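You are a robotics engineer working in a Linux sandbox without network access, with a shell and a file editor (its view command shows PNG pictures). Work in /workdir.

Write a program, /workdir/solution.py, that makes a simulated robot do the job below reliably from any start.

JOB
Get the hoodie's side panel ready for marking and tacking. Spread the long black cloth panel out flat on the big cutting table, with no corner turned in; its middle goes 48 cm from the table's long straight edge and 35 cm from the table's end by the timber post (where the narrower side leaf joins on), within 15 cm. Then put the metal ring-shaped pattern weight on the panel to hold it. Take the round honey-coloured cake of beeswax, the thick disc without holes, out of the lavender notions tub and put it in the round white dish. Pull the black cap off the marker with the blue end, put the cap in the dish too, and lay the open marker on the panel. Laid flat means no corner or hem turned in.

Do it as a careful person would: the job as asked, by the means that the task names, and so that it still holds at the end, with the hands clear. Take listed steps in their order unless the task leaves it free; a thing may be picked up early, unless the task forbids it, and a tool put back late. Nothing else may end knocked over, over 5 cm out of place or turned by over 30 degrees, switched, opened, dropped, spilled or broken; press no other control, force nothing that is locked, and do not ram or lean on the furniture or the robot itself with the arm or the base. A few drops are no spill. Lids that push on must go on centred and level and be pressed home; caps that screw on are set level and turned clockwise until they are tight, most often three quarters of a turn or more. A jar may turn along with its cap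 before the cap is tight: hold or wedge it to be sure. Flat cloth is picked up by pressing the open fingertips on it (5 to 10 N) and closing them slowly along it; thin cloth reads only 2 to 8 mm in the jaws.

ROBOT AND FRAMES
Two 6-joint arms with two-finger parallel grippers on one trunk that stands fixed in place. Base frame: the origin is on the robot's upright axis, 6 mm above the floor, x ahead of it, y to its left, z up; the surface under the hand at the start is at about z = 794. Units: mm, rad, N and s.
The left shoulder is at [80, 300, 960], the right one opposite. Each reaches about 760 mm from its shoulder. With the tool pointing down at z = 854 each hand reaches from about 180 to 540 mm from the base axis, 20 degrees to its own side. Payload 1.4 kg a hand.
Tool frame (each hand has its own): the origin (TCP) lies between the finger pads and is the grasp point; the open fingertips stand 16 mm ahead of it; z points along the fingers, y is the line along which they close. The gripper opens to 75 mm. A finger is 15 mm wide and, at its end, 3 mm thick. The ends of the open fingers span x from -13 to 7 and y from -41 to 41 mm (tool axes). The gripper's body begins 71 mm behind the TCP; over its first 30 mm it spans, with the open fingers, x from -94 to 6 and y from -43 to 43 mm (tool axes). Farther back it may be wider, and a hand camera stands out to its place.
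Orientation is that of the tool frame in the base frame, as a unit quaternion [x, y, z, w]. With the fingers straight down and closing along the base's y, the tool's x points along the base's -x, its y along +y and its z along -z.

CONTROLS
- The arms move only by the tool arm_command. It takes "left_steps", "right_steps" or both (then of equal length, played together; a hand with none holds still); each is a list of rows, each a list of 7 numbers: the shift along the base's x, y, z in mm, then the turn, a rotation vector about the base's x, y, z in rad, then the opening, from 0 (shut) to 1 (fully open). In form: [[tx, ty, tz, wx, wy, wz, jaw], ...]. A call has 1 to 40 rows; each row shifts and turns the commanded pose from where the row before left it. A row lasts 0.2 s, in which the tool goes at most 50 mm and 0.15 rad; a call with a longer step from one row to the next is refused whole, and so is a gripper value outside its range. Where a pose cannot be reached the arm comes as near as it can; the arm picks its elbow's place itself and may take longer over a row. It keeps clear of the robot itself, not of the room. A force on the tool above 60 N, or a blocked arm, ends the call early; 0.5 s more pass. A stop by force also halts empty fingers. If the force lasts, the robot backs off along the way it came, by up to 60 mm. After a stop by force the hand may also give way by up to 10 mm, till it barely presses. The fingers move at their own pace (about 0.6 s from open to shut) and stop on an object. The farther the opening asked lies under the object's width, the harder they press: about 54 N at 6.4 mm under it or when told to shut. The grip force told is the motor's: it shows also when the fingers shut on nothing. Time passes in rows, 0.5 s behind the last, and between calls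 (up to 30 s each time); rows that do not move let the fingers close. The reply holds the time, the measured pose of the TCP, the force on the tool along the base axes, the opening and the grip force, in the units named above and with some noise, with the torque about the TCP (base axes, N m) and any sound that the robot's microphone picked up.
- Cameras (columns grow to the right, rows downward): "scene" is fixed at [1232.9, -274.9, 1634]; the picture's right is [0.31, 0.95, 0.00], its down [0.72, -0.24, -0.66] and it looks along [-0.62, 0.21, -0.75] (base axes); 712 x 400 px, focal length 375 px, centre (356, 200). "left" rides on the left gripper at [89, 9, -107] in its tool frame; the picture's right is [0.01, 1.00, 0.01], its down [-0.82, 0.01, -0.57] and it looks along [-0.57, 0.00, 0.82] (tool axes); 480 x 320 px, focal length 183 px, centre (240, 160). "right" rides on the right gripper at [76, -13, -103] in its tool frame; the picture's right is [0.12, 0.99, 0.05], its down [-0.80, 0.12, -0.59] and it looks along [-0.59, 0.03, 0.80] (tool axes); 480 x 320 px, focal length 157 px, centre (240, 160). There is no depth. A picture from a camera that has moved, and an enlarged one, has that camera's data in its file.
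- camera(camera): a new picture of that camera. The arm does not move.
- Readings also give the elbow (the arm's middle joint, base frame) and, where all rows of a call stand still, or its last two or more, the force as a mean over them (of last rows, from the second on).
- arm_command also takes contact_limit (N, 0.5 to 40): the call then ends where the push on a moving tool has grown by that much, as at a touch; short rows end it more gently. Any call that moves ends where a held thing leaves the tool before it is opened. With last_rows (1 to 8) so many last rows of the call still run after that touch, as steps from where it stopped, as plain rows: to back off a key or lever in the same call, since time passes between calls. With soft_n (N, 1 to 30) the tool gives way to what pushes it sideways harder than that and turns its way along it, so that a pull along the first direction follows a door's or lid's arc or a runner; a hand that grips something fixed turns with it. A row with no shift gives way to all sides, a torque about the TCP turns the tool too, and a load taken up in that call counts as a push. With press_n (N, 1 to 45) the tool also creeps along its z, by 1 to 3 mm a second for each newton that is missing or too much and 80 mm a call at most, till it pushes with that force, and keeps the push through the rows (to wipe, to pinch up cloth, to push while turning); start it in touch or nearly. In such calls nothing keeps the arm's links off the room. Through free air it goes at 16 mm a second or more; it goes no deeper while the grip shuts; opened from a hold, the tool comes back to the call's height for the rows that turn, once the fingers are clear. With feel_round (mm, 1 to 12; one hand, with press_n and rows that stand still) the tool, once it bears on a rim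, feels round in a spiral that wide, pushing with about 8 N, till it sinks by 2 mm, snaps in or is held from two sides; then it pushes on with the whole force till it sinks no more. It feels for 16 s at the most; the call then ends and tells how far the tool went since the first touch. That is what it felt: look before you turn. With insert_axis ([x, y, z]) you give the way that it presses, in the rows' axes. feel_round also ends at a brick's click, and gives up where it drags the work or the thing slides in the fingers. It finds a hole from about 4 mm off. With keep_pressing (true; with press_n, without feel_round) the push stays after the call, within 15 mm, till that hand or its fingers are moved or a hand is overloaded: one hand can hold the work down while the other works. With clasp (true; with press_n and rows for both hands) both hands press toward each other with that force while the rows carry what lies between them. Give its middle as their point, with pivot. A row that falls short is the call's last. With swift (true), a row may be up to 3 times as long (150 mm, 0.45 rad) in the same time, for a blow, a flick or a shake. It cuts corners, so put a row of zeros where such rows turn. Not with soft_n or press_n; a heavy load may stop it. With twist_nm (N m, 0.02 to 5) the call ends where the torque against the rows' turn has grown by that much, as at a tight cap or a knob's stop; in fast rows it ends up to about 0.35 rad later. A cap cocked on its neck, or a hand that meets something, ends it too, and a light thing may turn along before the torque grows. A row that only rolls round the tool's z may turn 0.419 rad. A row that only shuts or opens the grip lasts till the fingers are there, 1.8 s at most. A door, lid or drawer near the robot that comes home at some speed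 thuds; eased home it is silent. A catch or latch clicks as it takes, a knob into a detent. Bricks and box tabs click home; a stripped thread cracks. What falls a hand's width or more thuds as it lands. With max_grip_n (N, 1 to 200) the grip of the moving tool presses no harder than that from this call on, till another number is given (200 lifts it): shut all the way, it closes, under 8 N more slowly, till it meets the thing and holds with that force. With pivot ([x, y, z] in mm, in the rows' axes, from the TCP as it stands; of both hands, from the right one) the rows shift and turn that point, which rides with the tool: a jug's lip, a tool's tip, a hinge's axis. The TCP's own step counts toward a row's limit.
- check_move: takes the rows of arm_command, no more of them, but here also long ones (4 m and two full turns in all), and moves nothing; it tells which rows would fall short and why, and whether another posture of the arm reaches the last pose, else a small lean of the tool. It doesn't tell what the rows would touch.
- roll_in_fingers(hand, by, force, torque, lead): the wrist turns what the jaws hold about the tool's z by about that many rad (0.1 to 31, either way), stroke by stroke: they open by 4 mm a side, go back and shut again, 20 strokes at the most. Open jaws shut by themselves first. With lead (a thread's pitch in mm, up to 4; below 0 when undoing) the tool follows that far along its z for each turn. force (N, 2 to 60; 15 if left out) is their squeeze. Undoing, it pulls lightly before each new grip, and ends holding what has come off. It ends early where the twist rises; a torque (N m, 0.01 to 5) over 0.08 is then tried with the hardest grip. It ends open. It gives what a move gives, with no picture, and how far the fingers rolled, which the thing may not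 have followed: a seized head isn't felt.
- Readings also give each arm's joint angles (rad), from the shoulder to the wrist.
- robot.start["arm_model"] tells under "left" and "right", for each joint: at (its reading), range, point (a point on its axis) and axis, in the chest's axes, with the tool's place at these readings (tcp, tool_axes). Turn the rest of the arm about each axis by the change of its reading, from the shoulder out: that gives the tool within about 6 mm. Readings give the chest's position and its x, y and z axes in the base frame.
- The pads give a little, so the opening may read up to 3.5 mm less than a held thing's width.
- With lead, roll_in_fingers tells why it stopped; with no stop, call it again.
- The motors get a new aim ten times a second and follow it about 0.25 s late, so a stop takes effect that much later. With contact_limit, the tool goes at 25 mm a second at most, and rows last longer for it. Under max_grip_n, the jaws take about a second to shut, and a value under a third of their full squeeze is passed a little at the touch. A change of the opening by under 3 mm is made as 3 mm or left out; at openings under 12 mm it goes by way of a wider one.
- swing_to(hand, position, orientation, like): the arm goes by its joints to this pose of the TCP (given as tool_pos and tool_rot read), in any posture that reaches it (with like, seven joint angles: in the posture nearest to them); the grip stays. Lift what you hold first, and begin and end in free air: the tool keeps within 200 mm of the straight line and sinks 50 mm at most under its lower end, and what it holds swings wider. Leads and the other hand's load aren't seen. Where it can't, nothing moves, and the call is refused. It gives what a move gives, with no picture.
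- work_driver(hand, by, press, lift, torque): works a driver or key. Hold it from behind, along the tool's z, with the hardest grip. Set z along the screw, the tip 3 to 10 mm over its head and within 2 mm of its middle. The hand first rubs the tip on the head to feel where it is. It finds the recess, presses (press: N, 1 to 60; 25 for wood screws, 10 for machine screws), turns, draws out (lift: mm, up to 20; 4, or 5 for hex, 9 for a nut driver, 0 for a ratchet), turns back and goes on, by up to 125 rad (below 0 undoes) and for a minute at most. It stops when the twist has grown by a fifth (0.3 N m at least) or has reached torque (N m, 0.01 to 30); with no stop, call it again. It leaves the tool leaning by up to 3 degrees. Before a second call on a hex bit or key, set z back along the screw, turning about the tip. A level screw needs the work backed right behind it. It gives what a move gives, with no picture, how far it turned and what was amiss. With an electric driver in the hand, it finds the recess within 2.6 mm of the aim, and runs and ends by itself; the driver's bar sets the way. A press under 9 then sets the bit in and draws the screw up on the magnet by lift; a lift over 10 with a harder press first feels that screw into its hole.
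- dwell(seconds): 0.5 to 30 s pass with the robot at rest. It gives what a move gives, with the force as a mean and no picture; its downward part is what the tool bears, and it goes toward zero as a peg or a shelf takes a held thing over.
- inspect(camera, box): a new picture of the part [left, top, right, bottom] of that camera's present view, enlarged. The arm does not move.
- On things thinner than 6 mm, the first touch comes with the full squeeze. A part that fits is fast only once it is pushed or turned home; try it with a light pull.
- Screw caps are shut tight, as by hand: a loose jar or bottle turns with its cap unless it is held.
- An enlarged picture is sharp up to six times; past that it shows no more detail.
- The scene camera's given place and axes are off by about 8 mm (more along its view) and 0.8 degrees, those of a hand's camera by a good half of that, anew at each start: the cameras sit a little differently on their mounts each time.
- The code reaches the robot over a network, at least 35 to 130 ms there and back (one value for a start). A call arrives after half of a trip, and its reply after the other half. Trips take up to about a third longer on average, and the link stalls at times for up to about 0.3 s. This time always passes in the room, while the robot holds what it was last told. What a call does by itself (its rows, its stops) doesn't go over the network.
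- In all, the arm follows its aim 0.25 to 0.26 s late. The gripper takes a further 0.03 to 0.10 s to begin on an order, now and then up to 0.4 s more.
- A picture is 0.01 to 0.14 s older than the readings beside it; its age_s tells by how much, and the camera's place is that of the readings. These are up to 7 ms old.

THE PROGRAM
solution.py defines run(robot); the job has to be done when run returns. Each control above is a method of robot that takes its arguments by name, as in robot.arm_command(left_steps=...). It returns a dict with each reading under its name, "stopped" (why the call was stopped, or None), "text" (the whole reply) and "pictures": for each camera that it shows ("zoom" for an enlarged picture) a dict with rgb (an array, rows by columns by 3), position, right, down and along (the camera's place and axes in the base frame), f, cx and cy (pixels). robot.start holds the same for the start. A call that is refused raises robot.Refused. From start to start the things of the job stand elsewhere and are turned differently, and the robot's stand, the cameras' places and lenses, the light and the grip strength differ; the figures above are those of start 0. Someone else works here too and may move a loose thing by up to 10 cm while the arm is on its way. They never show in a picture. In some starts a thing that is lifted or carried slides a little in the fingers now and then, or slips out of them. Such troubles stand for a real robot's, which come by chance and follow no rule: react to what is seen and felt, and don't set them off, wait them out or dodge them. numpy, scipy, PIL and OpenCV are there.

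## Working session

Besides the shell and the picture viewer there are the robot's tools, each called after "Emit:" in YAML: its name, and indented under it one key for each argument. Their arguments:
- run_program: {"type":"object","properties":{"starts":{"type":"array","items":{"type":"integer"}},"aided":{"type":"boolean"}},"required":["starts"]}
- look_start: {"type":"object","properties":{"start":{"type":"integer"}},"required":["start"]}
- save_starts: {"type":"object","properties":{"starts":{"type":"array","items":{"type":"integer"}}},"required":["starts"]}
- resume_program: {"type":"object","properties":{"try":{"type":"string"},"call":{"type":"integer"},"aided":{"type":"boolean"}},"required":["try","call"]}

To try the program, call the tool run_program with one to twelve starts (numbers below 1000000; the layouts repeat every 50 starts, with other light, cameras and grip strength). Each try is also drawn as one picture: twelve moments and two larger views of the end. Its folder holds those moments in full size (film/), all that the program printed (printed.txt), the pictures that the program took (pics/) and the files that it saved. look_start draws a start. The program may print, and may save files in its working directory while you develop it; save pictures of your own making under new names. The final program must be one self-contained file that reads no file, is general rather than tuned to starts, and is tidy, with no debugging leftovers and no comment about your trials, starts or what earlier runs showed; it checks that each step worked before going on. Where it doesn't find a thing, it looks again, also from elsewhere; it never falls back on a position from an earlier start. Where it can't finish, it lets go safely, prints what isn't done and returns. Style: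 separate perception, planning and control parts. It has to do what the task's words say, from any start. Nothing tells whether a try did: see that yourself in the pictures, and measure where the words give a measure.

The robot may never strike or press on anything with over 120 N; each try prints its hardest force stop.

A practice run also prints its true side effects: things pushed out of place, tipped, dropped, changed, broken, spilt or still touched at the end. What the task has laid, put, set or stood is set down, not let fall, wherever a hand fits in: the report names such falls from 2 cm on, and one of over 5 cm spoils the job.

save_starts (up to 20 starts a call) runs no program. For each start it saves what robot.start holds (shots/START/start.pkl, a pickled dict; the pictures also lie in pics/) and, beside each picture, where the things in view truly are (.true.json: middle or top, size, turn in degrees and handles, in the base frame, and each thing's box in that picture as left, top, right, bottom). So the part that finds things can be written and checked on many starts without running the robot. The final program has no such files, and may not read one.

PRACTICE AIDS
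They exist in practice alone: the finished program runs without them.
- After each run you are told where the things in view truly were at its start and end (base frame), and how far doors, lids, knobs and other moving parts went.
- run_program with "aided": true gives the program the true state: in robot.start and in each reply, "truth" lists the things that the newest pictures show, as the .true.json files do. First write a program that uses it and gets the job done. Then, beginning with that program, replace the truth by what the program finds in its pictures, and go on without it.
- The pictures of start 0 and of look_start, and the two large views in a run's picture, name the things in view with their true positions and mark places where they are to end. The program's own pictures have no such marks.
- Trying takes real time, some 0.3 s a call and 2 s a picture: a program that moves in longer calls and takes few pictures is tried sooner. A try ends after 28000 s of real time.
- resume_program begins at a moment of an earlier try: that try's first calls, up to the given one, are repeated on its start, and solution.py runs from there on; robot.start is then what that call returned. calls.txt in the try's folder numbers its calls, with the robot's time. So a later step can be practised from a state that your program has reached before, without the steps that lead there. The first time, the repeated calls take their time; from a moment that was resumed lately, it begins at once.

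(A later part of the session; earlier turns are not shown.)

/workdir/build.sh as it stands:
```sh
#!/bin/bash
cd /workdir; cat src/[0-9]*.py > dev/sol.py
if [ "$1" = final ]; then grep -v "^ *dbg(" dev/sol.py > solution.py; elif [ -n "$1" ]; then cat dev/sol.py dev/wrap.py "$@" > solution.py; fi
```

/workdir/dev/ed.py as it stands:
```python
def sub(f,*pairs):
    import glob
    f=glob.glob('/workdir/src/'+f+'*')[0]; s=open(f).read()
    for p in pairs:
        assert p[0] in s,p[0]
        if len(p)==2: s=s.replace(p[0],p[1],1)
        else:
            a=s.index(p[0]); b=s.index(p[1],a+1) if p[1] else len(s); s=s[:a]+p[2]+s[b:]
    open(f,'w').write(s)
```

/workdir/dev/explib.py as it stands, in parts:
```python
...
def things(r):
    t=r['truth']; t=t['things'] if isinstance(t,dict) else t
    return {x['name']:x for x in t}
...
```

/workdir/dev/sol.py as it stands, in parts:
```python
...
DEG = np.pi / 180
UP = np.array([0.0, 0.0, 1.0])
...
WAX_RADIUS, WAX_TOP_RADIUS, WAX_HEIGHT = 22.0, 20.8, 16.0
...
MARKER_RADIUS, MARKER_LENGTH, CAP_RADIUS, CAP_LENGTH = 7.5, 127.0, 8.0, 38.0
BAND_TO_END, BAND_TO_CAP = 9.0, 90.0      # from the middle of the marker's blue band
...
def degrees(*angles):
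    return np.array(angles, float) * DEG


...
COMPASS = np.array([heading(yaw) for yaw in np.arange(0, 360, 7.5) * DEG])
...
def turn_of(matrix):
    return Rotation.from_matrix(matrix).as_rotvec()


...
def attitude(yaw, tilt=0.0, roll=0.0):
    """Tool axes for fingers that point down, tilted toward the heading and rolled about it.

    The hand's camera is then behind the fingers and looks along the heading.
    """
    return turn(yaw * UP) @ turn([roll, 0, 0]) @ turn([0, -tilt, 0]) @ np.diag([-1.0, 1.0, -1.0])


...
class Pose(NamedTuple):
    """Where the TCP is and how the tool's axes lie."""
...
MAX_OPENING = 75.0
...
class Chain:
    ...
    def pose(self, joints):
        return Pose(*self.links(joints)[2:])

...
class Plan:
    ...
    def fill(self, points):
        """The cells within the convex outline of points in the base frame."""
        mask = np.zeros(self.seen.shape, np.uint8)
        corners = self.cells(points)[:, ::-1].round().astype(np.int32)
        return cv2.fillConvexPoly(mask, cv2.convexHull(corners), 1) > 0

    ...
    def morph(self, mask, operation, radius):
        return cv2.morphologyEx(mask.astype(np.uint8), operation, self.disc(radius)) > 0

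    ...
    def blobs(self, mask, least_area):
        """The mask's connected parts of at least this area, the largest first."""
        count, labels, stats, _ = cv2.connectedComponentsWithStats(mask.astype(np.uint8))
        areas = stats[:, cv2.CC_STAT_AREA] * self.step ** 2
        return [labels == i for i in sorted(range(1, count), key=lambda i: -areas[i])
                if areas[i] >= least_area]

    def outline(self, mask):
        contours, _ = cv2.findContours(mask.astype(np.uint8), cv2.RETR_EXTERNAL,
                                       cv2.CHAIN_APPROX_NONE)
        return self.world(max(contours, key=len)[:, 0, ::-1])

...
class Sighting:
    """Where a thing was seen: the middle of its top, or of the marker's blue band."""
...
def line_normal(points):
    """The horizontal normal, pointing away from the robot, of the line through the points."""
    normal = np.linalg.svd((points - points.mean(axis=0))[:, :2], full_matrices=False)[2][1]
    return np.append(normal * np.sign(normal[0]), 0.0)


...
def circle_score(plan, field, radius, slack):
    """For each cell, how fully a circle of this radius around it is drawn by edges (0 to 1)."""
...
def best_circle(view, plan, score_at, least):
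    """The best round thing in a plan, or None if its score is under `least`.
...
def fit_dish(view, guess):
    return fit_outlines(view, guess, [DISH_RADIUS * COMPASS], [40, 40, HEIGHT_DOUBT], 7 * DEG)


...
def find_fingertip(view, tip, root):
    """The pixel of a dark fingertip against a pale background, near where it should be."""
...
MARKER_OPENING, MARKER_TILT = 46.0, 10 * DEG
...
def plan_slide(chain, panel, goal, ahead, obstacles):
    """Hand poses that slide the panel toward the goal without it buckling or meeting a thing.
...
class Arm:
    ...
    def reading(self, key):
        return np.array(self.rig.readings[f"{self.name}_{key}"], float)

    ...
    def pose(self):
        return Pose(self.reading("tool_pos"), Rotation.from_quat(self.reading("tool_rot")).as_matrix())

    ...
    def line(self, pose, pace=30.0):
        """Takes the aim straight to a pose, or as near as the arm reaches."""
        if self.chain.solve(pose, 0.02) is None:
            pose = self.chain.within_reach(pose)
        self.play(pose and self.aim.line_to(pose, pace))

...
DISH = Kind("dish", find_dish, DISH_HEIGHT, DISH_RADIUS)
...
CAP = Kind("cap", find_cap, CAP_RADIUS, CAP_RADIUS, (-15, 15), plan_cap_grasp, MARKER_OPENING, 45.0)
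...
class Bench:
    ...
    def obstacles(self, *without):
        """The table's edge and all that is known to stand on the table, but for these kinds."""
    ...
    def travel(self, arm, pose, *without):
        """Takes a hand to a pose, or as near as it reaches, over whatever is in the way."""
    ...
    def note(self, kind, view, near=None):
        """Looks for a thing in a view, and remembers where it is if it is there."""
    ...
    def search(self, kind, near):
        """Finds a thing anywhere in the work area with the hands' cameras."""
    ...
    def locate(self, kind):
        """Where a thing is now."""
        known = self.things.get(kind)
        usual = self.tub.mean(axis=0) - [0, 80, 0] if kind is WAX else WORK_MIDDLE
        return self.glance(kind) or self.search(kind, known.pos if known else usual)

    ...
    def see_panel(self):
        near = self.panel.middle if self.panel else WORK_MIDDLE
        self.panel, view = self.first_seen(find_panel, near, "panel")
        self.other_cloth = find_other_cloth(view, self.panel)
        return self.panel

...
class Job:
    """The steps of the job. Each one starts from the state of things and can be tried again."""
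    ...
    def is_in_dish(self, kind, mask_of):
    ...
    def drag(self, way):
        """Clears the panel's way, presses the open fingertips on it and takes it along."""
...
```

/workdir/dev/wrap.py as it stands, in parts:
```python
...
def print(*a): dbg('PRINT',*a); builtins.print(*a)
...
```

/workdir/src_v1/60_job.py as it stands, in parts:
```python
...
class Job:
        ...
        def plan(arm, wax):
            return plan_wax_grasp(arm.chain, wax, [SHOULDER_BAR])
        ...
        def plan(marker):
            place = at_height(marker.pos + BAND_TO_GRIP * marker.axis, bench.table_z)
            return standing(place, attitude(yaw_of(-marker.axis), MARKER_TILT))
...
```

```bash
cd /workdir; awk 'length>100 && !/dbg/ {print FILENAME":"FNR":"$0}' src/*.py; cat > dev/lint.py <<'E'
import ast,re,sys,collections
s=open('/workdir/solution.py').read(); t=ast.parse(s)
words=collections.Counter(re.findall(r'[A-Za-z_]\w*',re.sub(r'""".*?"""|#[^\n]*','',s,flags=re.S)))
print('once:',[w for w,c in words.items() if c==1 and re.search(r'(def|class|import) [^\n]*\b'+w+r'\b|^\s*[\w, .]*\b'+w+r'\b[\w, .]* = |^'+w,s,flags=re.M)])
for f in ast.walk(t):
    if isinstance(f,ast.FunctionDef):
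        st={n.id for n in ast.walk(f) if isinstance(n,ast.Name) and isinstance(n.ctx,ast.Store)}|{a.arg for a in f.args.args}
        ld={n.id for n in ast.walk(f) if isinstance(n,ast.Name) and isinstance(n.ctx,ast.Load)}
        u=st-ld-{'_','self','cls'}
        if u: print('unused',f.name,u)
print('long',[i+1 for i,l in enumerate(s.split('\n')) if len(l)>100], 'lines',s.count('\n'),'dbg' in s)
E
sed -i 's|then cp dev/sol.py solution.py;|then grep -v "^ *dbg(" dev/sol.py > solution.py;|' build.sh; ./build.sh final; python3 dev/lint.py
```

```text
src/30_find.py:312:        return Sighting(plan.points[blob].mean(axis=0), np.cross(UP, line_normal(plan.points[blob])))
src/30_find.py:324:        view, plan, lambda scale: plain * circle_score(plan, field, scale * WAX_TOP_RADIUS, 0.8), 0.4)
src/30_find.py:328:        wax.pos = view.on_plane(view.project(wax.pos), wax.pos[2] - 2)    # its side adds to the disc
src/30_find.py:449:    sightings = [[find_fingertip(view, tip, tip * [0, 1.1, -0.7]) for view in views] for tip in tips]
src/40_plan.py:119:              *(np.outer(parts, (side * panel.length / 2 - ahead) * lengthwise) for side in (1, -1))]
src/40_plan.py:262:                                                   np.arange(20, 46, 5) * DEG, degrees(0, -15, -30)):
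src/50_control.py:46:        return Pose(self.reading("tool_pos"), Rotation.from_quat(self.reading("tool_rot")).as_matrix())
src/50_control.py:75:        self.line(Pose(self.aim.pos + pose.pos - now.pos, pose.rot @ now.rot.T @ self.aim.rot), pace)
src/50_control.py:172:                    [*map(float, [*(b.pos - a.pos), *turn_of(b.rot @ a.rot.T), arm.jaw / MAX_OPENING])]
src/60_job.py:32:              (-BAND_TO_END, MARKER_LENGTH - BAND_TO_END), plan_any_marker_grasp, MARKER_OPENING, 55.0)
src/60_job.py:173:                self.travel(arm, Pose(np.array([580, y, self.table_z + 200]), attitude(0, 38 * DEG)))
src/60_job.py:258:        side = grasp.rot[:, 1] * np.sign((self.bench.tub.mean(axis=0) - grasp.pos) @ grasp.rot[:, 1])
src/60_job.py:296:        """Takes a thing with the first of these hands that reaches it; returns that hand or None."""
src/60_job.py:328:        self.bench.things[kind] = Sighting(points[0] - (kind.ends[0] * axis if kind.ends else 0), axis)
src/60_job.py:365:            seen = fit_dish(view, dish.pos) or bench.note(DISH, view, dish.pos) or bench.locate(DISH)
src/60_job.py:391:                ("putting the cap in the dish", self.move_cap, lambda: self.is_in_dish(CAP, cap_mask)),
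src/60_job.py:472:        self.drag(plan_slide(self.right.chain, bench.see_panel(), self.goal, ahead, bench.obstacles()))
once: ['numpy', 'Exception', 'an', 'run']
long [737, 749, 753, 873, 1000, 1143, 1235, 1264, 1361, 1468, 1609, 1694, 1732, 1764, 1801, 1827, 1905] lines 2067 False
```

```bash
cd /workdir; python3 - <<'E'
import sys; sys.path.insert(0,'dev')
from ed import sub
sub('30',('''    for blob in plan.blobs(plan.morph(mask_of(plan) & plan.fill(rim), cv2.MORPH_OPEN, 3), 130):
        return Sighting(plan.points[blob].mean(axis=0), np.cross(UP, line_normal(plan.points[blob])))
    return None
''','''    blobs = plan.blobs(plan.morph(mask_of(plan) & plan.fill(rim), cv2.MORPH_OPEN, 3), 130)
    return Sighting.of(plan.points[blobs[0]]) if blobs else None
'''),
('''                best_score = score
                best = Sighting(points.mean(axis=0), np.cross(UP, line_normal(points)))
''','''                best_score, best = score, Sighting.of(points)
'''),
('''    up: np.ndarray = None                 # the true vertical, as a close view shows it
''','''    up: np.ndarray = None                 # the true vertical, as a close view shows it

    @classmethod
    def of(cls, points):
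        """The middle and the long axis of a patch of points."""
        return cls(points.mean(axis=0), np.cross(UP, line_normal(points)))
'''),
('''    wax = best_circle(
        view, plan, lambda scale: plain * circle_score(plan, field, scale * WAX_TOP_RADIUS, 0.8), 0.4)
''','''
    def score_at(scale):
        return plain * circle_score(plan, field, scale * WAX_TOP_RADIUS, 0.8)

    wax = best_circle(view, plan, score_at, 0.4)
'''),
('wax.pos[2] - 2)    # its side adds to the disc','wax.pos[2] - 2)  # its side adds to the disc'),
('''    sightings = [[find_fingertip(view, tip, tip * [0, 1.1, -0.7]) for view in views] for tip in tips]
''','''    sightings = [[find_fingertip(view, tip, tip * [0, 1.1, -0.7]) for view in views]
                 for tip in tips]
'''))
sub('40',('''    shapes = [panel.outline[::8] - start,
              *(np.outer(parts, (side * panel.length / 2 - ahead) * lengthwise) for side in (1, -1))]
''','''    to_ends = [(side * panel.length / 2 - ahead) * lengthwise for side in (1, -1)]
    shapes = [panel.outline[::8] - start, *(np.outer(parts, to_end) for to_end in to_ends)]
'''),
('''    for side, yaw, tilt, roll in itertools.product(COMPASS[::3], np.arange(-30, 76, 15) * DEG,
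                                                   np.arange(20, 46, 5) * DEG, degrees(0, -15, -30)):
''','''    for side, yaw, tilt, roll in itertools.product(
            COMPASS[::3], np.arange(-30, 76, 15) * DEG, np.arange(20, 46, 5) * DEG,
            degrees(0, -15, -30)):
'''))
sub('50',('''        return Pose(self.reading("tool_pos"), Rotation.from_quat(self.reading("tool_rot")).as_matrix())
''','''        rot = Rotation.from_quat(self.reading("tool_rot")).as_matrix()
        return Pose(self.reading("tool_pos"), rot)
'''),
('''        now = self.pose
        self.line(Pose(self.aim.pos + pose.pos - now.pos, pose.rot @ now.rot.T @ self.aim.rot), pace)
''','''        now, aim = self.pose, self.aim
        self.line(Pose(aim.pos + pose.pos - now.pos, pose.rot @ now.rot.T @ aim.rot), pace)
'''),
('''            steps = {}
            for arm, poses in ways.items():
                aims = [arm.aim''','''            try:
                self.readings = self.robot.arm_command''','''            steps = {f"{arm.name}_steps": arm.rows(poses[first:first + 40])
                     for arm, poses in ways.items()}
'''),
('''    def play(self, poses, **options):
''','''    def rows(self, poses):
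        """The rows of a command that takes the aim through these poses."""
        return [np.r_[b.pos - a.pos, turn_of(b.rot @ a.rot.T), self.jaw / MAX_OPENING].tolist()
                for a, b in itertools.pairwise([self.aim, *poses])]

    def play(self, poses, **options):
'''))
sub('60',('''              (-BAND_TO_END, MARKER_LENGTH - BAND_TO_END), plan_any_marker_grasp, MARKER_OPENING, 55.0)
''','''              (-BAND_TO_END, MARKER_LENGTH - BAND_TO_END), plan_any_marker_grasp,
              MARKER_OPENING, 55.0)
'''),
('''                self.travel(arm, Pose(np.array([580, y, self.table_z + 200]), attitude(0, 38 * DEG)))
''','''                place = np.array([580, y, self.table_z + 200])
                self.travel(arm, Pose(place, attitude(0, 38 * DEG)))
'''),
('''        side = grasp.rot[:, 1] * np.sign((self.bench.tub.mean(axis=0) - grasp.pos) @ grasp.rot[:, 1])
''','''        across, inward = grasp.rot[:, 1], self.bench.tub.mean(axis=0) - grasp.pos
        side = across * np.sign(inward @ across)
'''),
('"""Takes a thing with the first of these hands that reaches it; returns that hand or None."""','"""Takes a thing with the first of these hands that can; returns that hand, or None."""'),
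('''        self.bench.things[kind] = Sighting(points[0] - (kind.ends[0] * axis if kind.ends else 0), axis)
''','''        place = points[0] - kind.ends[0] * axis if kind.ends else points[0]
        self.bench.things[kind] = Sighting(place, axis)
'''),
('''            seen = fit_dish(view, dish.pos) or bench.note(DISH, view, dish.pos) or bench.locate(DISH)
''','''            seen = (fit_dish(view, dish.pos) or bench.note(DISH, view, dish.pos)
                    or bench.locate(DISH))
'''),
('''                ("putting the cap in the dish", self.move_cap, lambda: self.is_in_dish(CAP, cap_mask)),
''','''                ("putting the cap in the dish", self.move_cap,
                 lambda: self.is_in_dish(CAP, cap_mask)),
'''),
('''        self.drag(plan_slide(self.right.chain, bench.see_panel(), self.goal, ahead, bench.obstacles()))
''','''        panel = bench.see_panel()
        self.drag(plan_slide(self.right.chain, panel, self.goal, ahead, bench.obstacles()))
'''),
('''def run(robot):
    job = Job(robot)
''','''def run(robot):
    """Does the steps in their order, then looks over all of them once more."""
    job = Job(robot)
'''))
E
./build.sh final; python3 dev/lint.py; ./build.sh dev/none.py; rm -rf src_v4; cp -r src src_v4
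```

```text
once: ['numpy', 'Exception', 'an', 'run']
long [] lines 2085 False
```

Emit:
run_program:
  starts: [23,24,25,26,27,28,29,31,32,34,35,36]
  aided: true

```text
start 23: the program ran to its end; ended at 335 s after 231 calls; force stops 0; side effects: none; picture: runs/035_start23/film.png
truly, at the start (base frame, mm): black side panel middle [519.0, -403.0, 792.0], its own corners [[346.0, -356.0, 792.0], [352.0, -468.0, 792.0], [689.0, -444.0, 792.0], [682.0, -332.0, 792.0]], 100% lying open; left end of the cutting table top [741.0, -140.0, 791.0], turned -85.0 degrees; pattern weight middle [455.0, -229.0, 795.0], turned 94.0 degrees; cake of beeswax middle [493.0, 72.0, 803.0], turned 56.0 degrees; sorting dish top [457.0, -79.0, 798.0], turned -93.0 degrees; fabric marker middle [343.0, -298.0, 798.0], turned -91.0 degrees; spool of thread middle [364.0, 258.0, 820.0], turned -68.0 degrees; thread cone middle [422.0, 248.0, 840.0], turned -68.0 degrees; spool of thread middle [366.0, 217.0, 820.0], turned -68.0 degrees; spool of thread middle [412.0, 295.0, 820.0], turned -68.0 degrees; spool of thread middle [324.0, 191.0, 820.0], turned -68.0 degrees; thread cone middle [364.0, 150.0, 840.0], turned -68.0 degrees; marker cap middle [288.0, -296.0, 798.0], turned -91.0 degrees; reel of ribbon middle [472.0, 297.0, 802.0], turned -68.0 degrees; card of bias binding middle [426.0, 172.0, 800.0], turned -60.0 degrees; sorting dish middle [457.0, -79.0, 809.0], turned -93.0 degrees
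truly, at the end (base frame, mm): black side panel middle [672.0, -168.0, 792.0], its own corners [[518.0, -259.0, 792.0], [603.0, -332.0, 792.0], [819.0, -72.0, 792.0], [733.0, -1.0, 792.0]], 100% lying open; left end of the cutting table top [741.0, -140.0, 791.0], turned -85.0 degrees; pattern weight middle [666.0, -167.0, 797.0], turned 96.0 degrees; cake of beeswax middle [468.0, -89.0, 809.0], turned 31.0 degrees; sorting dish top [455.0, -73.0, 798.0], turned -94.0 degrees; fabric marker middle [596.0, -241.0, 801.0], turned -10.0 degrees; spool of thread middle [413.0, 296.0, 820.0], turned -68.0 degrees; spool of thread middle [365.0, 259.0, 820.0], turned -68.0 degrees; thread cone middle [423.0, 250.0, 840.0], turned -68.0 degrees; spool of thread middle [368.0, 218.0, 820.0], turned -68.0 degrees; spool of thread middle [325.0, 192.0, 820.0], turned -68.0 degrees; reel of ribbon middle [473.0, 299.0, 802.0], turned -68.0 degrees; thread cone middle [366.0, 151.0, 840.0], turned -68.0 degrees; reel of ribbon middle [539.0, 288.0, 805.0], turned -68.0 degrees; card of bias binding middle [428.0, 173.0, 800.0], turned -60.0 degrees; card of bias binding middle [504.0, 224.0, 800.0], turned 16.0 degrees

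start 24: the program ran to its end; ended at 324 s after 232 calls; force stops 0; side effects: none; picture: runs/035_start24/film.png
truly, at the start (base frame, mm): black side panel middle [553.0, -351.0, 805.0], its own corners [[379.0, -307.0, 805.0], [388.0, -419.0, 805.0], [724.0, -389.0, 805.0], [715.0, -277.0, 805.0]], 100% lying open; left end of the cutting table top [770.0, -84.0, 803.0], turned -83.0 degrees; pattern weight middle [494.0, -192.0, 807.0], turned -96.0 degrees; cake of beeswax middle [485.0, 116.0, 815.0], turned -78.0 degrees; sorting dish top [484.0, -23.0, 810.0], turned -102.0 degrees; fabric marker middle [390.0, -233.0, 811.0], turned -84.0 degrees; spool of thread middle [368.0, 288.0, 832.0], turned -89.0 degrees; thread cone middle [391.0, 235.0, 852.0], turned -89.0 degrees; marker cap middle [336.0, -238.0, 811.0], turned -84.0 degrees; spare button middle [334.0, 212.0, 809.0], turned -89.0 degrees; spool of thread middle [417.0, 296.0, 832.0], turned -89.0 degrees; spool of thread middle [430.0, 335.0, 832.0], turned -89.0 degrees; thimble middle [370.0, 187.0, 817.0], turned -89.0 degrees; spare button middle [340.0, 179.0, 808.0], turned -59.0 degrees; thread cone middle [480.0, 306.0, 852.0], turned -89.0 degrees; card of bias binding middle [457.0, 233.0, 812.0], turned -81.0 degrees
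truly, at the end (base frame, mm): black side panel middle [655.0, -125.0, 805.0], its own corners [[529.0, -252.0, 805.0], [629.0, -301.0, 805.0], [774.0, 3.0, 805.0], [673.0, 52.0, 805.0]], 100% lying open; left end of the cutting table top [770.0, -84.0, 803.0], turned -83.0 degrees; pattern weight middle [672.0, -108.0, 810.0], turned -102.0 degrees; cake of beeswax middle [501.0, -28.0, 818.0], turned -66.0 degrees; sorting dish top [490.0, -21.0, 810.0], turned -99.0 degrees; fabric marker middle [636.0, -193.0, 813.0], turned 7.0 degrees; spool of thread middle [371.0, 290.0, 832.0], turned -89.0 degrees; spool of thread middle [432.0, 338.0, 832.0], turned -89.0 degrees; spool of thread middle [420.0, 299.0, 832.0], turned -89.0 degrees; spool of thread middle [490.0, 356.0, 832.0], turned -89.0 degrees; thread cone middle [394.0, 237.0, 852.0], turned -89.0 degrees; thread cone middle [483.0, 309.0, 852.0], turned -89.0 degrees; spare button middle [337.0, 214.0, 809.0], turned -89.0 degrees; thimble middle [373.0, 189.0, 817.0], turned -89.0 degrees; card of bias binding middle [460.0, 235.0, 812.0], turned -81.0 degrees; reel of ribbon middle [547.0, 337.0, 814.0], turned -89.0 degrees

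start 25: the program ran to its end; ended at 318 s after 225 calls; force stops 0; side effects: none; picture: runs/035_start25/film.png
truly, at the start (base frame, mm): black side panel middle [548.0, -392.0, 802.0], its own corners [[374.0, -347.0, 802.0], [382.0, -459.0, 802.0], [718.0, -430.0, 802.0], [710.0, -318.0, 802.0]], 100% lying open; left end of the cutting table top [765.0, -125.0, 800.0], turned -84.0 degrees; pattern weight middle [340.0, -221.0, 804.0], turned 111.0 degrees; cake of beeswax middle [494.0, 101.0, 812.0], turned 36.0 degrees; sorting dish top [482.0, -69.0, 807.0], turned -90.0 degrees; fabric marker middle [370.0, -280.0, 808.0], turned -89.0 degrees; thread cone middle [437.0, 282.0, 849.0], turned -73.0 degrees; spool of thread middle [381.0, 296.0, 829.0], turned -73.0 degrees; spool of thread middle [431.0, 330.0, 829.0], turned -73.0 degrees; spool of thread middle [380.0, 255.0, 829.0], turned -73.0 degrees; spool of thread middle [335.0, 234.0, 829.0], turned -73.0 degrees; marker cap middle [316.0, -279.0, 808.0], turned -89.0 degrees; thread cone middle [371.0, 189.0, 849.0], turned -73.0 degrees; reel of ribbon middle [492.0, 327.0, 811.0], turned -73.0 degrees; card of bias binding middle [435.0, 205.0, 810.0], turned -65.0 degrees; notions tub middle [475.0, 208.0, 826.0], turned -73.0 degrees
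truly, at the end (base frame, mm): black side panel middle [694.0, -160.0, 802.0], its own corners [[522.0, -209.0, 802.0], [585.0, -301.0, 802.0], [861.0, -108.0, 802.0], [797.0, -15.0, 802.0]], 100% lying open; left end of the cutting table top [765.0, -125.0, 800.0], turned -84.0 degrees; pattern weight middle [672.0, -166.0, 807.0], turned 58.0 degrees; cake of beeswax middle [497.0, -72.0, 815.0], turned 6.0 degrees; sorting dish top [492.0, -60.0, 807.0], turned -88.0 degrees; fabric marker middle [601.0, -214.0, 811.0], turned -6.0 degrees; spool of thread middle [383.0, 299.0, 829.0], turned -73.0 degrees; spool of thread middle [433.0, 332.0, 829.0], turned -73.0 degrees; spool of thread middle [382.0, 258.0, 829.0], turned -73.0 degrees; thread cone middle [440.0, 285.0, 849.0], turned -73.0 degrees; spool of thread middle [337.0, 236.0, 829.0], turned -73.0 degrees; reel of ribbon middle [494.0, 329.0, 811.0], turned -73.0 degrees; thread cone middle [374.0, 191.0, 849.0], turned -73.0 degrees; card of bias binding middle [438.0, 208.0, 810.0], turned -65.0 degrees; reel of ribbon middle [559.0, 313.0, 814.0], turned -73.0 degrees; card of bias binding middle [519.0, 252.0, 810.0], turned 11.0 degrees
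truly, parts that move: top left chest drawer slides from 0 (shut) to 323 (open) mm: 0 at the start, 0 to 0 on the way, 0 at the end

start 26: the program ran to its end; ended at 373 s after 264 calls; force stops 0; side effects: none; picture: runs/035_start26/film.png
truly, at the start (base frame, mm): black side panel middle [539.0, -441.0, 811.0], its own corners [[366.0, -395.0, 811.0], [373.0, -507.0, 811.0], [710.0, -480.0, 811.0], [702.0, -368.0, 811.0]], 100% lying open; left end of the cutting table top [759.0, -176.0, 810.0], turned -84.0 degrees; pattern weight middle [499.0, -305.0, 813.0], turned 90.0 degrees; cake of beeswax middle [478.0, 26.0, 821.0], turned 173.0 degrees; sorting dish top [456.0, -130.0, 816.0], turned -86.0 degrees; fabric marker middle [383.0, -332.0, 817.0], turned -94.0 degrees; spool of thread middle [443.0, 260.0, 838.0], turned -80.0 degrees; spool of thread middle [389.0, 233.0, 838.0], turned -80.0 degrees; thread cone middle [443.0, 212.0, 858.0], turned -80.0 degrees; marker cap middle [329.0, -327.0, 817.0], turned -94.0 degrees; spool of thread middle [383.0, 193.0, 838.0], turned -80.0 degrees; reel of ribbon middle [503.0, 250.0, 820.0], turned -80.0 degrees; spool of thread middle [336.0, 176.0, 838.0], turned -80.0 degrees; thread cone middle [367.0, 128.0, 858.0], turned -80.0 degrees; card of bias binding middle [432.0, 136.0, 819.0], turned -72.0 degrees; card of bias binding middle [518.0, 171.0, 819.0], turned 4.0 degrees
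truly, at the end (base frame, mm): black side panel middle [648.0, -216.0, 811.0], its own corners [[505.0, -323.0, 811.0], [597.0, -386.0, 811.0], [784.0, -110.0, 811.0], [693.0, -44.0, 811.0]], 100% lying open; left end of the cutting table top [759.0, -176.0, 810.0], turned -84.0 degrees; pattern weight middle [654.0, -221.0, 816.0], turned 62.0 degrees; cake of beeswax middle [457.0, -133.0, 824.0], turned 126.0 degrees; sorting dish top [460.0, -123.0, 816.0], turned -83.0 degrees; fabric marker middle [593.0, -311.0, 820.0], turned -2.0 degrees; spool of thread middle [443.0, 260.0, 838.0], turned -80.0 degrees; spool of thread middle [336.0, 176.0, 838.0], turned -80.0 degrees; spool of thread middle [383.0, 193.0, 838.0], turned -80.0 degrees; thread cone middle [444.0, 212.0, 858.0], turned -80.0 degrees; reel of ribbon middle [503.0, 250.0, 820.0], turned -80.0 degrees; thread cone middle [367.0, 128.0, 858.0], turned -80.0 degrees; card of bias binding middle [432.0, 136.0, 819.0], turned -72.0 degrees; reel of ribbon middle [565.0, 226.0, 823.0], turned -80.0 degrees; card of bias binding middle [518.0, 171.0, 819.0], turned 4.0 degrees; notions tub middle [472.0, 134.0, 835.0], turned -80.0 degrees
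putting the cap in the dish: an arm fell short of its aim

start 27: the program ran to its end; ended at 323 s after 225 calls; force stops 0; side effects: none; picture: runs/035_start27/film.png
truly, at the start (base frame, mm): black side panel middle [446.0, -521.0, 794.0], its own corners [[283.0, -446.0, 794.0], [271.0, -557.0, 794.0], [607.0, -589.0, 794.0], [619.0, -478.0, 794.0]], 100% lying open; left end of the cutting table top [708.0, -298.0, 793.0], turned -94.0 degrees; pattern weight middle [314.0, -310.0, 796.0], turned -150.0 degrees; cake of beeswax middle [464.0, -37.0, 804.0], turned -77.0 degrees; sorting dish top [424.0, -197.0, 799.0], turned -112.0 degrees; fabric marker middle [311.0, -381.0, 800.0], turned -96.0 degrees; marker cap middle [257.0, -375.0, 800.0], turned -96.0 degrees; spool of thread middle [375.0, 151.0, 821.0], turned -98.0 degrees; spool of thread middle [444.0, 188.0, 821.0], turned -98.0 degrees; sorting dish middle [424.0, -197.0, 811.0], turned -112.0 degrees; spool of thread middle [425.0, 152.0, 821.0], turned -98.0 degrees; thread cone middle [390.0, 95.0, 841.0], turned -98.0 degrees; thread cone middle [489.0, 152.0, 841.0], turned -98.0 degrees; spool of thread middle [503.0, 197.0, 821.0], turned -98.0 degrees; spare button middle [330.0, 82.0, 798.0], turned -98.0 degrees; thimble middle [361.0, 51.0, 807.0], turned -98.0 degrees
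truly, at the end (base frame, mm): black side panel middle [644.0, -315.0, 794.0], its own corners [[468.0, -334.0, 794.0], [514.0, -436.0, 794.0], [816.0, -291.0, 794.0], [769.0, -190.0, 794.0]], 100% lying open; left end of the cutting table top [708.0, -298.0, 793.0], turned -94.0 degrees; pattern weight middle [649.0, -306.0, 799.0], turned -170.0 degrees; cake of beeswax middle [437.0, -199.0, 807.0], turned -76.0 degrees; sorting dish top [424.0, -199.0, 799.0], turned -105.0 degrees; fabric marker middle [542.0, -363.0, 803.0], turned -34.0 degrees; spool of thread middle [444.0, 188.0, 821.0], turned -98.0 degrees; spool of thread middle [376.0, 151.0, 821.0], turned -98.0 degrees; spool of thread middle [425.0, 151.0, 821.0], turned -98.0 degrees; spool of thread middle [504.0, 197.0, 821.0], turned -98.0 degrees; thread cone middle [489.0, 151.0, 841.0], turned -98.0 degrees; thread cone middle [390.0, 95.0, 841.0], turned -98.0 degrees

start 28: the program ran to its end; ended at 285 s after 212 calls; force stops 0; side effects: none; picture: runs/035_start28/film.png
truly, at the start (base frame, mm): black side panel middle [458.0, -471.0, 794.0], its own corners [[293.0, -402.0, 794.0], [285.0, -514.0, 794.0], [622.0, -534.0, 794.0], [630.0, -422.0, 794.0]], 100% lying open; left end of the cutting table top [713.0, -239.0, 793.0], turned -92.0 degrees; pattern weight middle [450.0, -251.0, 797.0], turned 69.0 degrees; cake of beeswax middle [461.0, 26.0, 805.0], turned -152.0 degrees; sorting dish top [426.0, -131.0, 800.0], turned -75.0 degrees; fabric marker middle [305.0, -342.0, 800.0], turned -102.0 degrees; spool of thread middle [397.0, 243.0, 822.0], turned -87.0 degrees; spool of thread middle [337.0, 192.0, 822.0], turned -87.0 degrees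; spool of thread middle [386.0, 203.0, 822.0], turned -87.0 degrees; thread cone middle [448.0, 216.0, 842.0], turned -87.0 degrees; thread cone middle [362.0, 141.0, 842.0], turned -87.0 degrees; marker cap middle [251.0, -330.0, 800.0], turned -102.0 degrees; spool of thread middle [454.0, 263.0, 822.0], turned -87.0 degrees; sorting dish middle [426.0, -131.0, 811.0], turned -75.0 degrees; spare button middle [307.0, 116.0, 798.0], turned -87.0 degrees; card of bias binding middle [428.0, 141.0, 802.0], turned -79.0 degrees
truly, at the end (base frame, mm): black side panel middle [648.0, -289.0, 794.0], its own corners [[470.0, -309.0, 794.0], [517.0, -410.0, 794.0], [820.0, -263.0, 794.0], [772.0, -162.0, 794.0]], 100% lying open; left end of the cutting table top [713.0, -239.0, 793.0], turned -92.0 degrees; pattern weight middle [672.0, -279.0, 799.0], turned -6.0 degrees; cake of beeswax middle [434.0, -122.0, 808.0], turned -162.0 degrees; sorting dish top [426.0, -132.0, 800.0], turned -77.0 degrees; fabric marker middle [583.0, -320.0, 803.0], turned -35.0 degrees; spool of thread middle [400.0, 247.0, 822.0], turned -86.0 degrees; spool of thread middle [457.0, 268.0, 822.0], turned -86.0 degrees; spool of thread middle [342.0, 195.0, 822.0], turned -86.0 degrees; spool of thread middle [391.0, 207.0, 822.0], turned -86.0 degrees; thread cone middle [453.0, 221.0, 842.0], turned -86.0 degrees; thread cone middle [368.0, 144.0, 842.0], turned -86.0 degrees; reel of ribbon middle [515.0, 253.0, 804.0], turned -86.0 degrees; card of bias binding middle [434.0, 146.0, 802.0], turned -78.0 degrees; thimble middle [350.0, 95.0, 807.0], turned -86.0 degrees
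putting the cap in the dish: an arm fell short of its aim

start 29: the program ran to its end; ended at 324 s after 232 calls; force stops 0; side effects: none; picture: runs/035_start29/film.png
truly, at the start (base frame, mm): black side panel middle [520.0, -388.0, 797.0], its own corners [[350.0, -332.0, 797.0], [350.0, -444.0, 797.0], [687.0, -438.0, 797.0], [687.0, -326.0, 797.0]], 100% lying open; left end of the cutting table top [756.0, -138.0, 796.0], turned -88.0 degrees; pattern weight middle [359.0, -197.0, 800.0], turned -146.0 degrees; cake of beeswax middle [505.0, 115.0, 808.0], turned -178.0 degrees; sorting dish top [462.0, -48.0, 803.0], turned -75.0 degrees; fabric marker middle [356.0, -258.0, 803.0], turned -86.0 degrees; spool of thread middle [339.0, 238.0, 825.0], turned -70.0 degrees; spool of thread middle [381.0, 303.0, 825.0], turned -70.0 degrees; spool of thread middle [382.0, 262.0, 825.0], turned -70.0 degrees; thread cone middle [378.0, 196.0, 845.0], turned -70.0 degrees; thread cone middle [438.0, 292.0, 845.0], turned -70.0 degrees; spool of thread middle [429.0, 339.0, 825.0], turned -70.0 degrees; marker cap middle [301.0, -261.0, 803.0], turned -86.0 degrees; spare button middle [332.0, 155.0, 801.0], turned -70.0 degrees; card of bias binding middle [441.0, 215.0, 805.0], turned -62.0 degrees; thimble middle [374.0, 143.0, 810.0], turned -70.0 degrees
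truly, at the end (base frame, mm): black side panel middle [673.0, -187.0, 797.0], its own corners [[497.0, -219.0, 797.0], [551.0, -318.0, 797.0], [843.0, -148.0, 797.0], [786.0, -51.0, 797.0]], 100% lying open; left end of the cutting table top [756.0, -138.0, 796.0], turned -88.0 degrees; pattern weight middle [692.0, -170.0, 802.0], turned -64.0 degrees; cake of beeswax middle [478.0, -54.0, 811.0], turned -179.0 degrees; sorting dish top [470.0, -45.0, 803.0], turned -69.0 degrees; fabric marker middle [603.0, -223.0, 806.0], turned -31.0 degrees; spool of thread middle [381.0, 303.0, 825.0], turned -70.0 degrees; spool of thread middle [430.0, 340.0, 825.0], turned -70.0 degrees; thread cone middle [438.0, 293.0, 845.0], turned -70.0 degrees; spool of thread middle [382.0, 262.0, 825.0], turned -70.0 degrees; spool of thread middle [339.0, 238.0, 825.0], turned -70.0 degrees; reel of ribbon middle [490.0, 341.0, 807.0], turned -70.0 degrees; thread cone middle [378.0, 196.0, 845.0], turned -70.0 degrees; card of bias binding middle [441.0, 216.0, 805.0], turned -62.0 degrees; reel of ribbon middle [556.0, 327.0, 810.0], turned -70.0 degrees; spare button middle [332.0, 155.0, 801.0], turned -70.0 degrees
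truly, parts that move: top left chest drawer slides from 0 (shut) to 323 (open) mm: 0 at the start, 0 to 0 on the way, 0 at the end

start 31: the program ran to its end; ended at 344 s after 233 calls; force stops 0; side effects: none; picture: runs/035_start31/film.png
truly, at the start (base frame, mm): black side panel middle [536.0, -432.0, 800.0], its own corners [[363.0, -383.0, 800.0], [369.0, -495.0, 800.0], [705.0, -475.0, 800.0], [700.0, -363.0, 800.0]], 100% lying open; left end of the cutting table top [761.0, -172.0, 799.0], turned -85.0 degrees; pattern weight middle [350.0, -102.0, 802.0], turned 37.0 degrees; cake of beeswax middle [503.0, 61.0, 810.0], turned 171.0 degrees; sorting dish top [457.0, -97.0, 805.0], turned -87.0 degrees; fabric marker middle [378.0, -325.0, 806.0], turned -89.0 degrees; spool of thread middle [432.0, 288.0, 827.0], turned -71.0 degrees; spool of thread middle [383.0, 253.0, 827.0], turned -71.0 degrees; thread cone middle [440.0, 240.0, 847.0], turned -71.0 degrees; spool of thread middle [383.0, 212.0, 827.0], turned -71.0 degrees; marker cap middle [324.0, -325.0, 806.0], turned -89.0 degrees; reel of ribbon middle [492.0, 287.0, 809.0], turned -71.0 degrees; spool of thread middle [339.0, 188.0, 827.0], turned -71.0 degrees; thread cone middle [377.0, 145.0, 847.0], turned -71.0 degrees; card of bias binding middle [440.0, 164.0, 808.0], turned -63.0 degrees; card of bias binding middle [519.0, 211.0, 808.0], turned 13.0 degrees
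truly, at the end (base frame, mm): black side panel middle [667.0, -188.0, 800.0], its own corners [[509.0, -272.0, 800.0], [590.0, -349.0, 800.0], [818.0, -100.0, 800.0], [736.0, -24.0, 800.0]], 100% lying open; left end of the cutting table top [761.0, -172.0, 799.0], turned -85.0 degrees; pattern weight middle [667.0, -181.0, 805.0], turned -15.0 degrees; cake of beeswax middle [467.0, -98.0, 813.0], turned 141.0 degrees; sorting dish top [459.0, -90.0, 805.0], turned -86.0 degrees; fabric marker middle [590.0, -268.0, 809.0], turned -13.0 degrees; spool of thread middle [384.0, 255.0, 827.0], turned -71.0 degrees; spool of thread middle [433.0, 290.0, 827.0], turned -71.0 degrees; thread cone middle [441.0, 243.0, 847.0], turned -71.0 degrees; spool of thread middle [385.0, 214.0, 827.0], turned -71.0 degrees; spool of thread middle [341.0, 190.0, 827.0], turned -71.0 degrees; reel of ribbon middle [493.0, 290.0, 809.0], turned -71.0 degrees; thread cone middle [379.0, 147.0, 847.0], turned -71.0 degrees; reel of ribbon middle [559.0, 276.0, 812.0], turned -71.0 degrees; card of bias binding middle [443.0, 166.0, 808.0], turned -63.0 degrees; card of bias binding middle [521.0, 214.0, 808.0], turned 13.0 degrees

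start 32: the program ran to its end; ended at 337 s after 240 calls; force stops 0; side effects: none; picture: runs/035_start32/film.png
truly, at the start (base frame, mm): black side panel middle [483.0, -392.0, 809.0], its own corners [[313.0, -335.0, 809.0], [313.0, -447.0, 809.0], [650.0, -443.0, 809.0], [650.0, -331.0, 809.0]], 100% lying open; left end of the cutting table top [720.0, -143.0, 807.0], turned -88.0 degrees; pattern weight middle [359.0, -193.0, 811.0], turned -172.0 degrees; cake of beeswax middle [425.0, 106.0, 819.0], turned 132.0 degrees; sorting dish top [434.0, -63.0, 814.0], turned -68.0 degrees; fabric marker middle [328.0, -268.0, 815.0], turned -88.0 degrees; spool of thread middle [380.0, 293.0, 836.0], turned -96.0 degrees; thread cone middle [443.0, 296.0, 856.0], turned -96.0 degrees; spool of thread middle [397.0, 331.0, 836.0], turned -96.0 degrees; spool of thread middle [330.0, 290.0, 836.0], turned -96.0 degrees; spool of thread middle [456.0, 341.0, 836.0], turned -96.0 degrees; thread cone middle [346.0, 235.0, 856.0], turned -96.0 degrees; card of bias binding middle [412.0, 225.0, 816.0], turned -88.0 degrees; notions tub middle [450.0, 212.0, 833.0], turned -96.0 degrees; reel of ribbon middle [511.0, 316.0, 818.0], turned -96.0 degrees; card of bias binding middle [503.0, 235.0, 816.0], turned -12.0 degrees
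truly, at the end (base frame, mm): black side panel middle [634.0, -191.0, 809.0], its own corners [[457.0, -222.0, 809.0], [511.0, -320.0, 809.0], [805.0, -153.0, 809.0], [750.0, -56.0, 809.0]], 100% lying open; left end of the cutting table top [720.0, -143.0, 807.0], turned -88.0 degrees; pattern weight middle [655.0, -177.0, 814.0], turned 155.0 degrees; cake of beeswax middle [439.0, -61.0, 822.0], turned 168.0 degrees; sorting dish top [434.0, -70.0, 814.0], turned -65.0 degrees; fabric marker middle [553.0, -227.0, 817.0], turned -41.0 degrees; spool of thread middle [330.0, 290.0, 836.0], turned -96.0 degrees; spool of thread middle [397.0, 331.0, 836.0], turned -96.0 degrees; spool of thread middle [380.0, 293.0, 836.0], turned -96.0 degrees; spool of thread middle [456.0, 341.0, 836.0], turned -96.0 degrees; thread cone middle [347.0, 235.0, 856.0], turned -96.0 degrees; thread cone middle [444.0, 296.0, 856.0], turned -96.0 degrees; card of bias binding middle [412.0, 225.0, 816.0], turned -88.0 degrees; reel of ribbon middle [511.0, 316.0, 818.0], turned -96.0 degrees; notions tub middle [450.0, 213.0, 833.0], turned -96.0 degrees; card of bias binding middle [504.0, 235.0, 816.0], turned -12.0 degrees
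truly, parts that move: top left chest drawer slides from 0 (shut) to 323 (open) mm: 0 at the start, 0 to 0 on the way, 0 at the end
weighting the panel: the ring weight slipped out of the fingers

start 34: the program ran to its end; ended at 300 s after 211 calls; force stops 0; side effects: none; picture: runs/035_start34/film.png
truly, at the start (base frame, mm): black side panel middle [407.0, -544.0, 797.0], its own corners [[247.0, -464.0, 796.0], [231.0, -575.0, 796.0], [566.0, -618.0, 796.0], [581.0, -507.0, 796.0]], 100% lying open; left end of the cutting table top [677.0, -331.0, 795.0], turned -96.0 degrees; pattern weight middle [420.0, -349.0, 799.0], turned -113.0 degrees; cake of beeswax middle [458.0, -44.0, 807.0], turned 22.0 degrees; sorting dish top [407.0, -203.0, 802.0], turned -98.0 degrees; fabric marker middle [273.0, -397.0, 803.0], turned -110.0 degrees; sorting dish middle [407.0, -203.0, 813.0], turned -98.0 degrees; spool of thread middle [407.0, 177.0, 824.0], turned -90.0 degrees; spool of thread middle [345.0, 130.0, 824.0], turned -90.0 degrees; marker cap middle [222.0, -377.0, 803.0], turned -110.0 degrees; spool of thread middle [394.0, 138.0, 824.0], turned -90.0 degrees; spool of thread middle [465.0, 193.0, 824.0], turned -90.0 degrees; thread cone middle [457.0, 146.0, 844.0], turned -90.0 degrees; thread cone middle [367.0, 77.0, 844.0], turned -90.0 degrees; big purple bead middle [414.0, -53.0, 807.0], turned -90.0 degrees; chalk pencil middle [433.0, -71.0, 804.0], turned 92.0 degrees
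truly, at the end (base frame, mm): black side panel middle [614.0, -402.0, 797.0], its own corners [[436.0, -418.0, 796.0], [481.0, -521.0, 796.0], [786.0, -380.0, 796.0], [741.0, -278.0, 796.0]], 100% lying open; left end of the cutting table top [677.0, -331.0, 795.0], turned -96.0 degrees; pattern weight middle [624.0, -399.0, 802.0], turned -123.0 degrees; cake of beeswax middle [420.0, -216.0, 810.0], turned 9.0 degrees; sorting dish top [416.0, -209.0, 802.0], turned -97.0 degrees; fabric marker middle [514.0, -448.0, 805.0], turned -36.0 degrees; spool of thread middle [410.0, 182.0, 824.0], turned -89.0 degrees; spool of thread middle [468.0, 200.0, 824.0], turned -89.0 degrees; spool of thread middle [349.0, 134.0, 824.0], turned -89.0 degrees; spool of thread middle [398.0, 142.0, 824.0], turned -89.0 degrees; thread cone middle [461.0, 153.0, 844.0], turned -89.0 degrees; thread cone middle [372.0, 81.0, 844.0], turned -89.0 degrees; reel of ribbon middle [525.0, 181.0, 806.0], turned -89.0 degrees

start 35: the program ran to its end; ended at 338 s after 231 calls; force stops 0; side effects: none; picture: runs/035_start35/film.png
truly, at the start (base frame, mm): black side panel middle [463.0, -350.0, 806.0], its own corners [[304.0, -267.0, 806.0], [287.0, -377.0, 806.0], [621.0, -425.0, 806.0], [638.0, -315.0, 806.0]], 100% lying open; left end of the cutting table top [736.0, -139.0, 804.0], turned -97.0 degrees; pattern weight middle [391.0, -135.0, 808.0], turned 163.0 degrees; cake of beeswax middle [492.0, 141.0, 816.0], turned 143.0 degrees; sorting dish top [471.0, -19.0, 811.0], turned -100.0 degrees; fabric marker middle [335.0, -197.0, 812.0], turned -100.0 degrees; thread cone middle [436.0, 282.0, 853.0], turned -106.0 degrees; spool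 of thread middle [429.0, 339.0, 833.0], turned -106.0 degrees; spare button middle [375.0, 276.0, 810.0], turned -106.0 degrees; thimble middle [402.0, 242.0, 819.0], turned -106.0 degrees; spare button middle [371.0, 243.0, 810.0], turned -76.0 degrees; spool of thread middle [479.0, 333.0, 833.0], turned -106.0 degrees; card of bias binding middle [499.0, 261.0, 814.0], turned -98.0 degrees; ribbed plastic tag middle [427.0, 193.0, 810.0], turned -131.0 degrees; spool of thread middle [502.0, 367.0, 833.0], turned -106.0 degrees; thread cone middle [542.0, 325.0, 853.0], turned -106.0 degrees
truly, at the end (base frame, mm): black side panel middle [649.0, -164.0, 806.0], its own corners [[472.0, -132.0, 806.0], [490.0, -242.0, 806.0], [820.0, -192.0, 806.0], [807.0, -81.0, 806.0]], 100% lying open; left end of the cutting table top [736.0, -139.0, 804.0], turned -97.0 degrees; pattern weight middle [666.0, -161.0, 811.0], turned 110.0 degrees; cake of beeswax middle [481.0, -24.0, 819.0], turned 154.0 degrees; sorting dish top [473.0, -15.0, 811.0], turned -99.0 degrees; fabric marker middle [570.0, -177.0, 815.0], turned -111.0 degrees; spool of thread middle [429.0, 339.0, 833.0], turned -106.0 degrees; thread cone middle [436.0, 282.0, 853.0], turned -106.0 degrees; spool of thread middle [479.0, 333.0, 833.0], turned -106.0 degrees; spool of thread middle [502.0, 367.0, 833.0], turned -106.0 degrees; spare button middle [371.0, 243.0, 810.0], turned -76.0 degrees; thimble middle [402.0, 242.0, 819.0], turned -106.0 degrees; thread cone middle [542.0, 325.0, 853.0], turned -106.0 degrees; spool of thread middle [562.0, 368.0, 833.0], turned -106.0 degrees; card of bias binding middle [499.0, 261.0, 814.0], turned -98.0 degrees; ribbed plastic tag middle [425.0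, 195.0, 810.0], turned -129.0 degrees

start 36: the program ran to its end; ended at 277 s after 205 calls; force stops 0; side effects: none; picture: runs/035_start36/film.png
truly, at the start (base frame, mm): black side panel middle [522.0, -501.0, 808.0], its own corners [[355.0, -436.0, 808.0], [350.0, -548.0, 808.0], [687.0, -559.0, 808.0], [692.0, -447.0, 808.0]], 100% lying open; left end of the cutting table top [770.0, -262.0, 806.0], turned -90.0 degrees; pattern weight middle [356.0, -203.0, 810.0], turned 107.0 degrees; cake of beeswax middle [481.0, 1.0, 818.0], turned -83.0 degrees; sorting dish top [476.0, -157.0, 813.0], turned -101.0 degrees; fabric marker middle [360.0, -367.0, 814.0], turned -81.0 degrees; spare button middle [363.0, 107.0, 811.0], turned -78.0 degrees; thimble middle [394.0, 104.0, 821.0], turned -108.0 degrees; spare button middle [369.0, 140.0, 812.0], turned -108.0 degrees; thread cone middle [430.0, 143.0, 855.0], turned -108.0 degrees; ribbed plastic tag middle [417.0, 55.0, 812.0], turned -133.0 degrees; big purple bead middle [436.0, 5.0, 819.0], turned -108.0 degrees; spool of thread middle [425.0, 200.0, 835.0], turned -108.0 degrees; sorting dish middle [476.0, -157.0, 824.0], turned -101.0 degrees; marker cap middle [305.0, -374.0, 814.0], turned -81.0 degrees; chalk pencil middle [448.0, -18.0, 816.0], turned 75.0 degrees
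truly, at the end (base frame, mm): black side panel middle [663.0, -283.0, 808.0], its own corners [[485.0, -308.0, 808.0], [536.0, -408.0, 808.0], [835.0, -252.0, 808.0], [783.0, -152.0, 808.0]], 100% lying open; left end of the cutting table top [770.0, -262.0, 806.0], turned -90.0 degrees; pattern weight middle [678.0, -277.0, 813.0], turned 90.0 degrees; cake of beeswax middle [484.0, -165.0, 821.0], turned -43.0 degrees; sorting dish top [475.0, -170.0, 813.0], turned -103.0 degrees; fabric marker middle [583.0, -328.0, 817.0], turned -32.0 degrees; spool of thread middle [425.0, 200.0, 835.0], turned -108.0 degrees; spool of thread middle [498.0, 226.0, 835.0], turned -108.0 degrees; spool of thread middle [474.0, 193.0, 835.0], turned -108.0 degrees; thread cone middle [430.0, 143.0, 855.0], turned -108.0 degrees; spool of thread middle [559.0, 225.0, 835.0], turned -108.0 degrees; thread cone middle [537.0, 183.0, 855.0], turned -108.0 degrees
truly, parts that move: top left chest drawer slides from 0 (shut) to 323 (open) mm: 0 at the start, 0 to 0 on the way, 0 at the end
```

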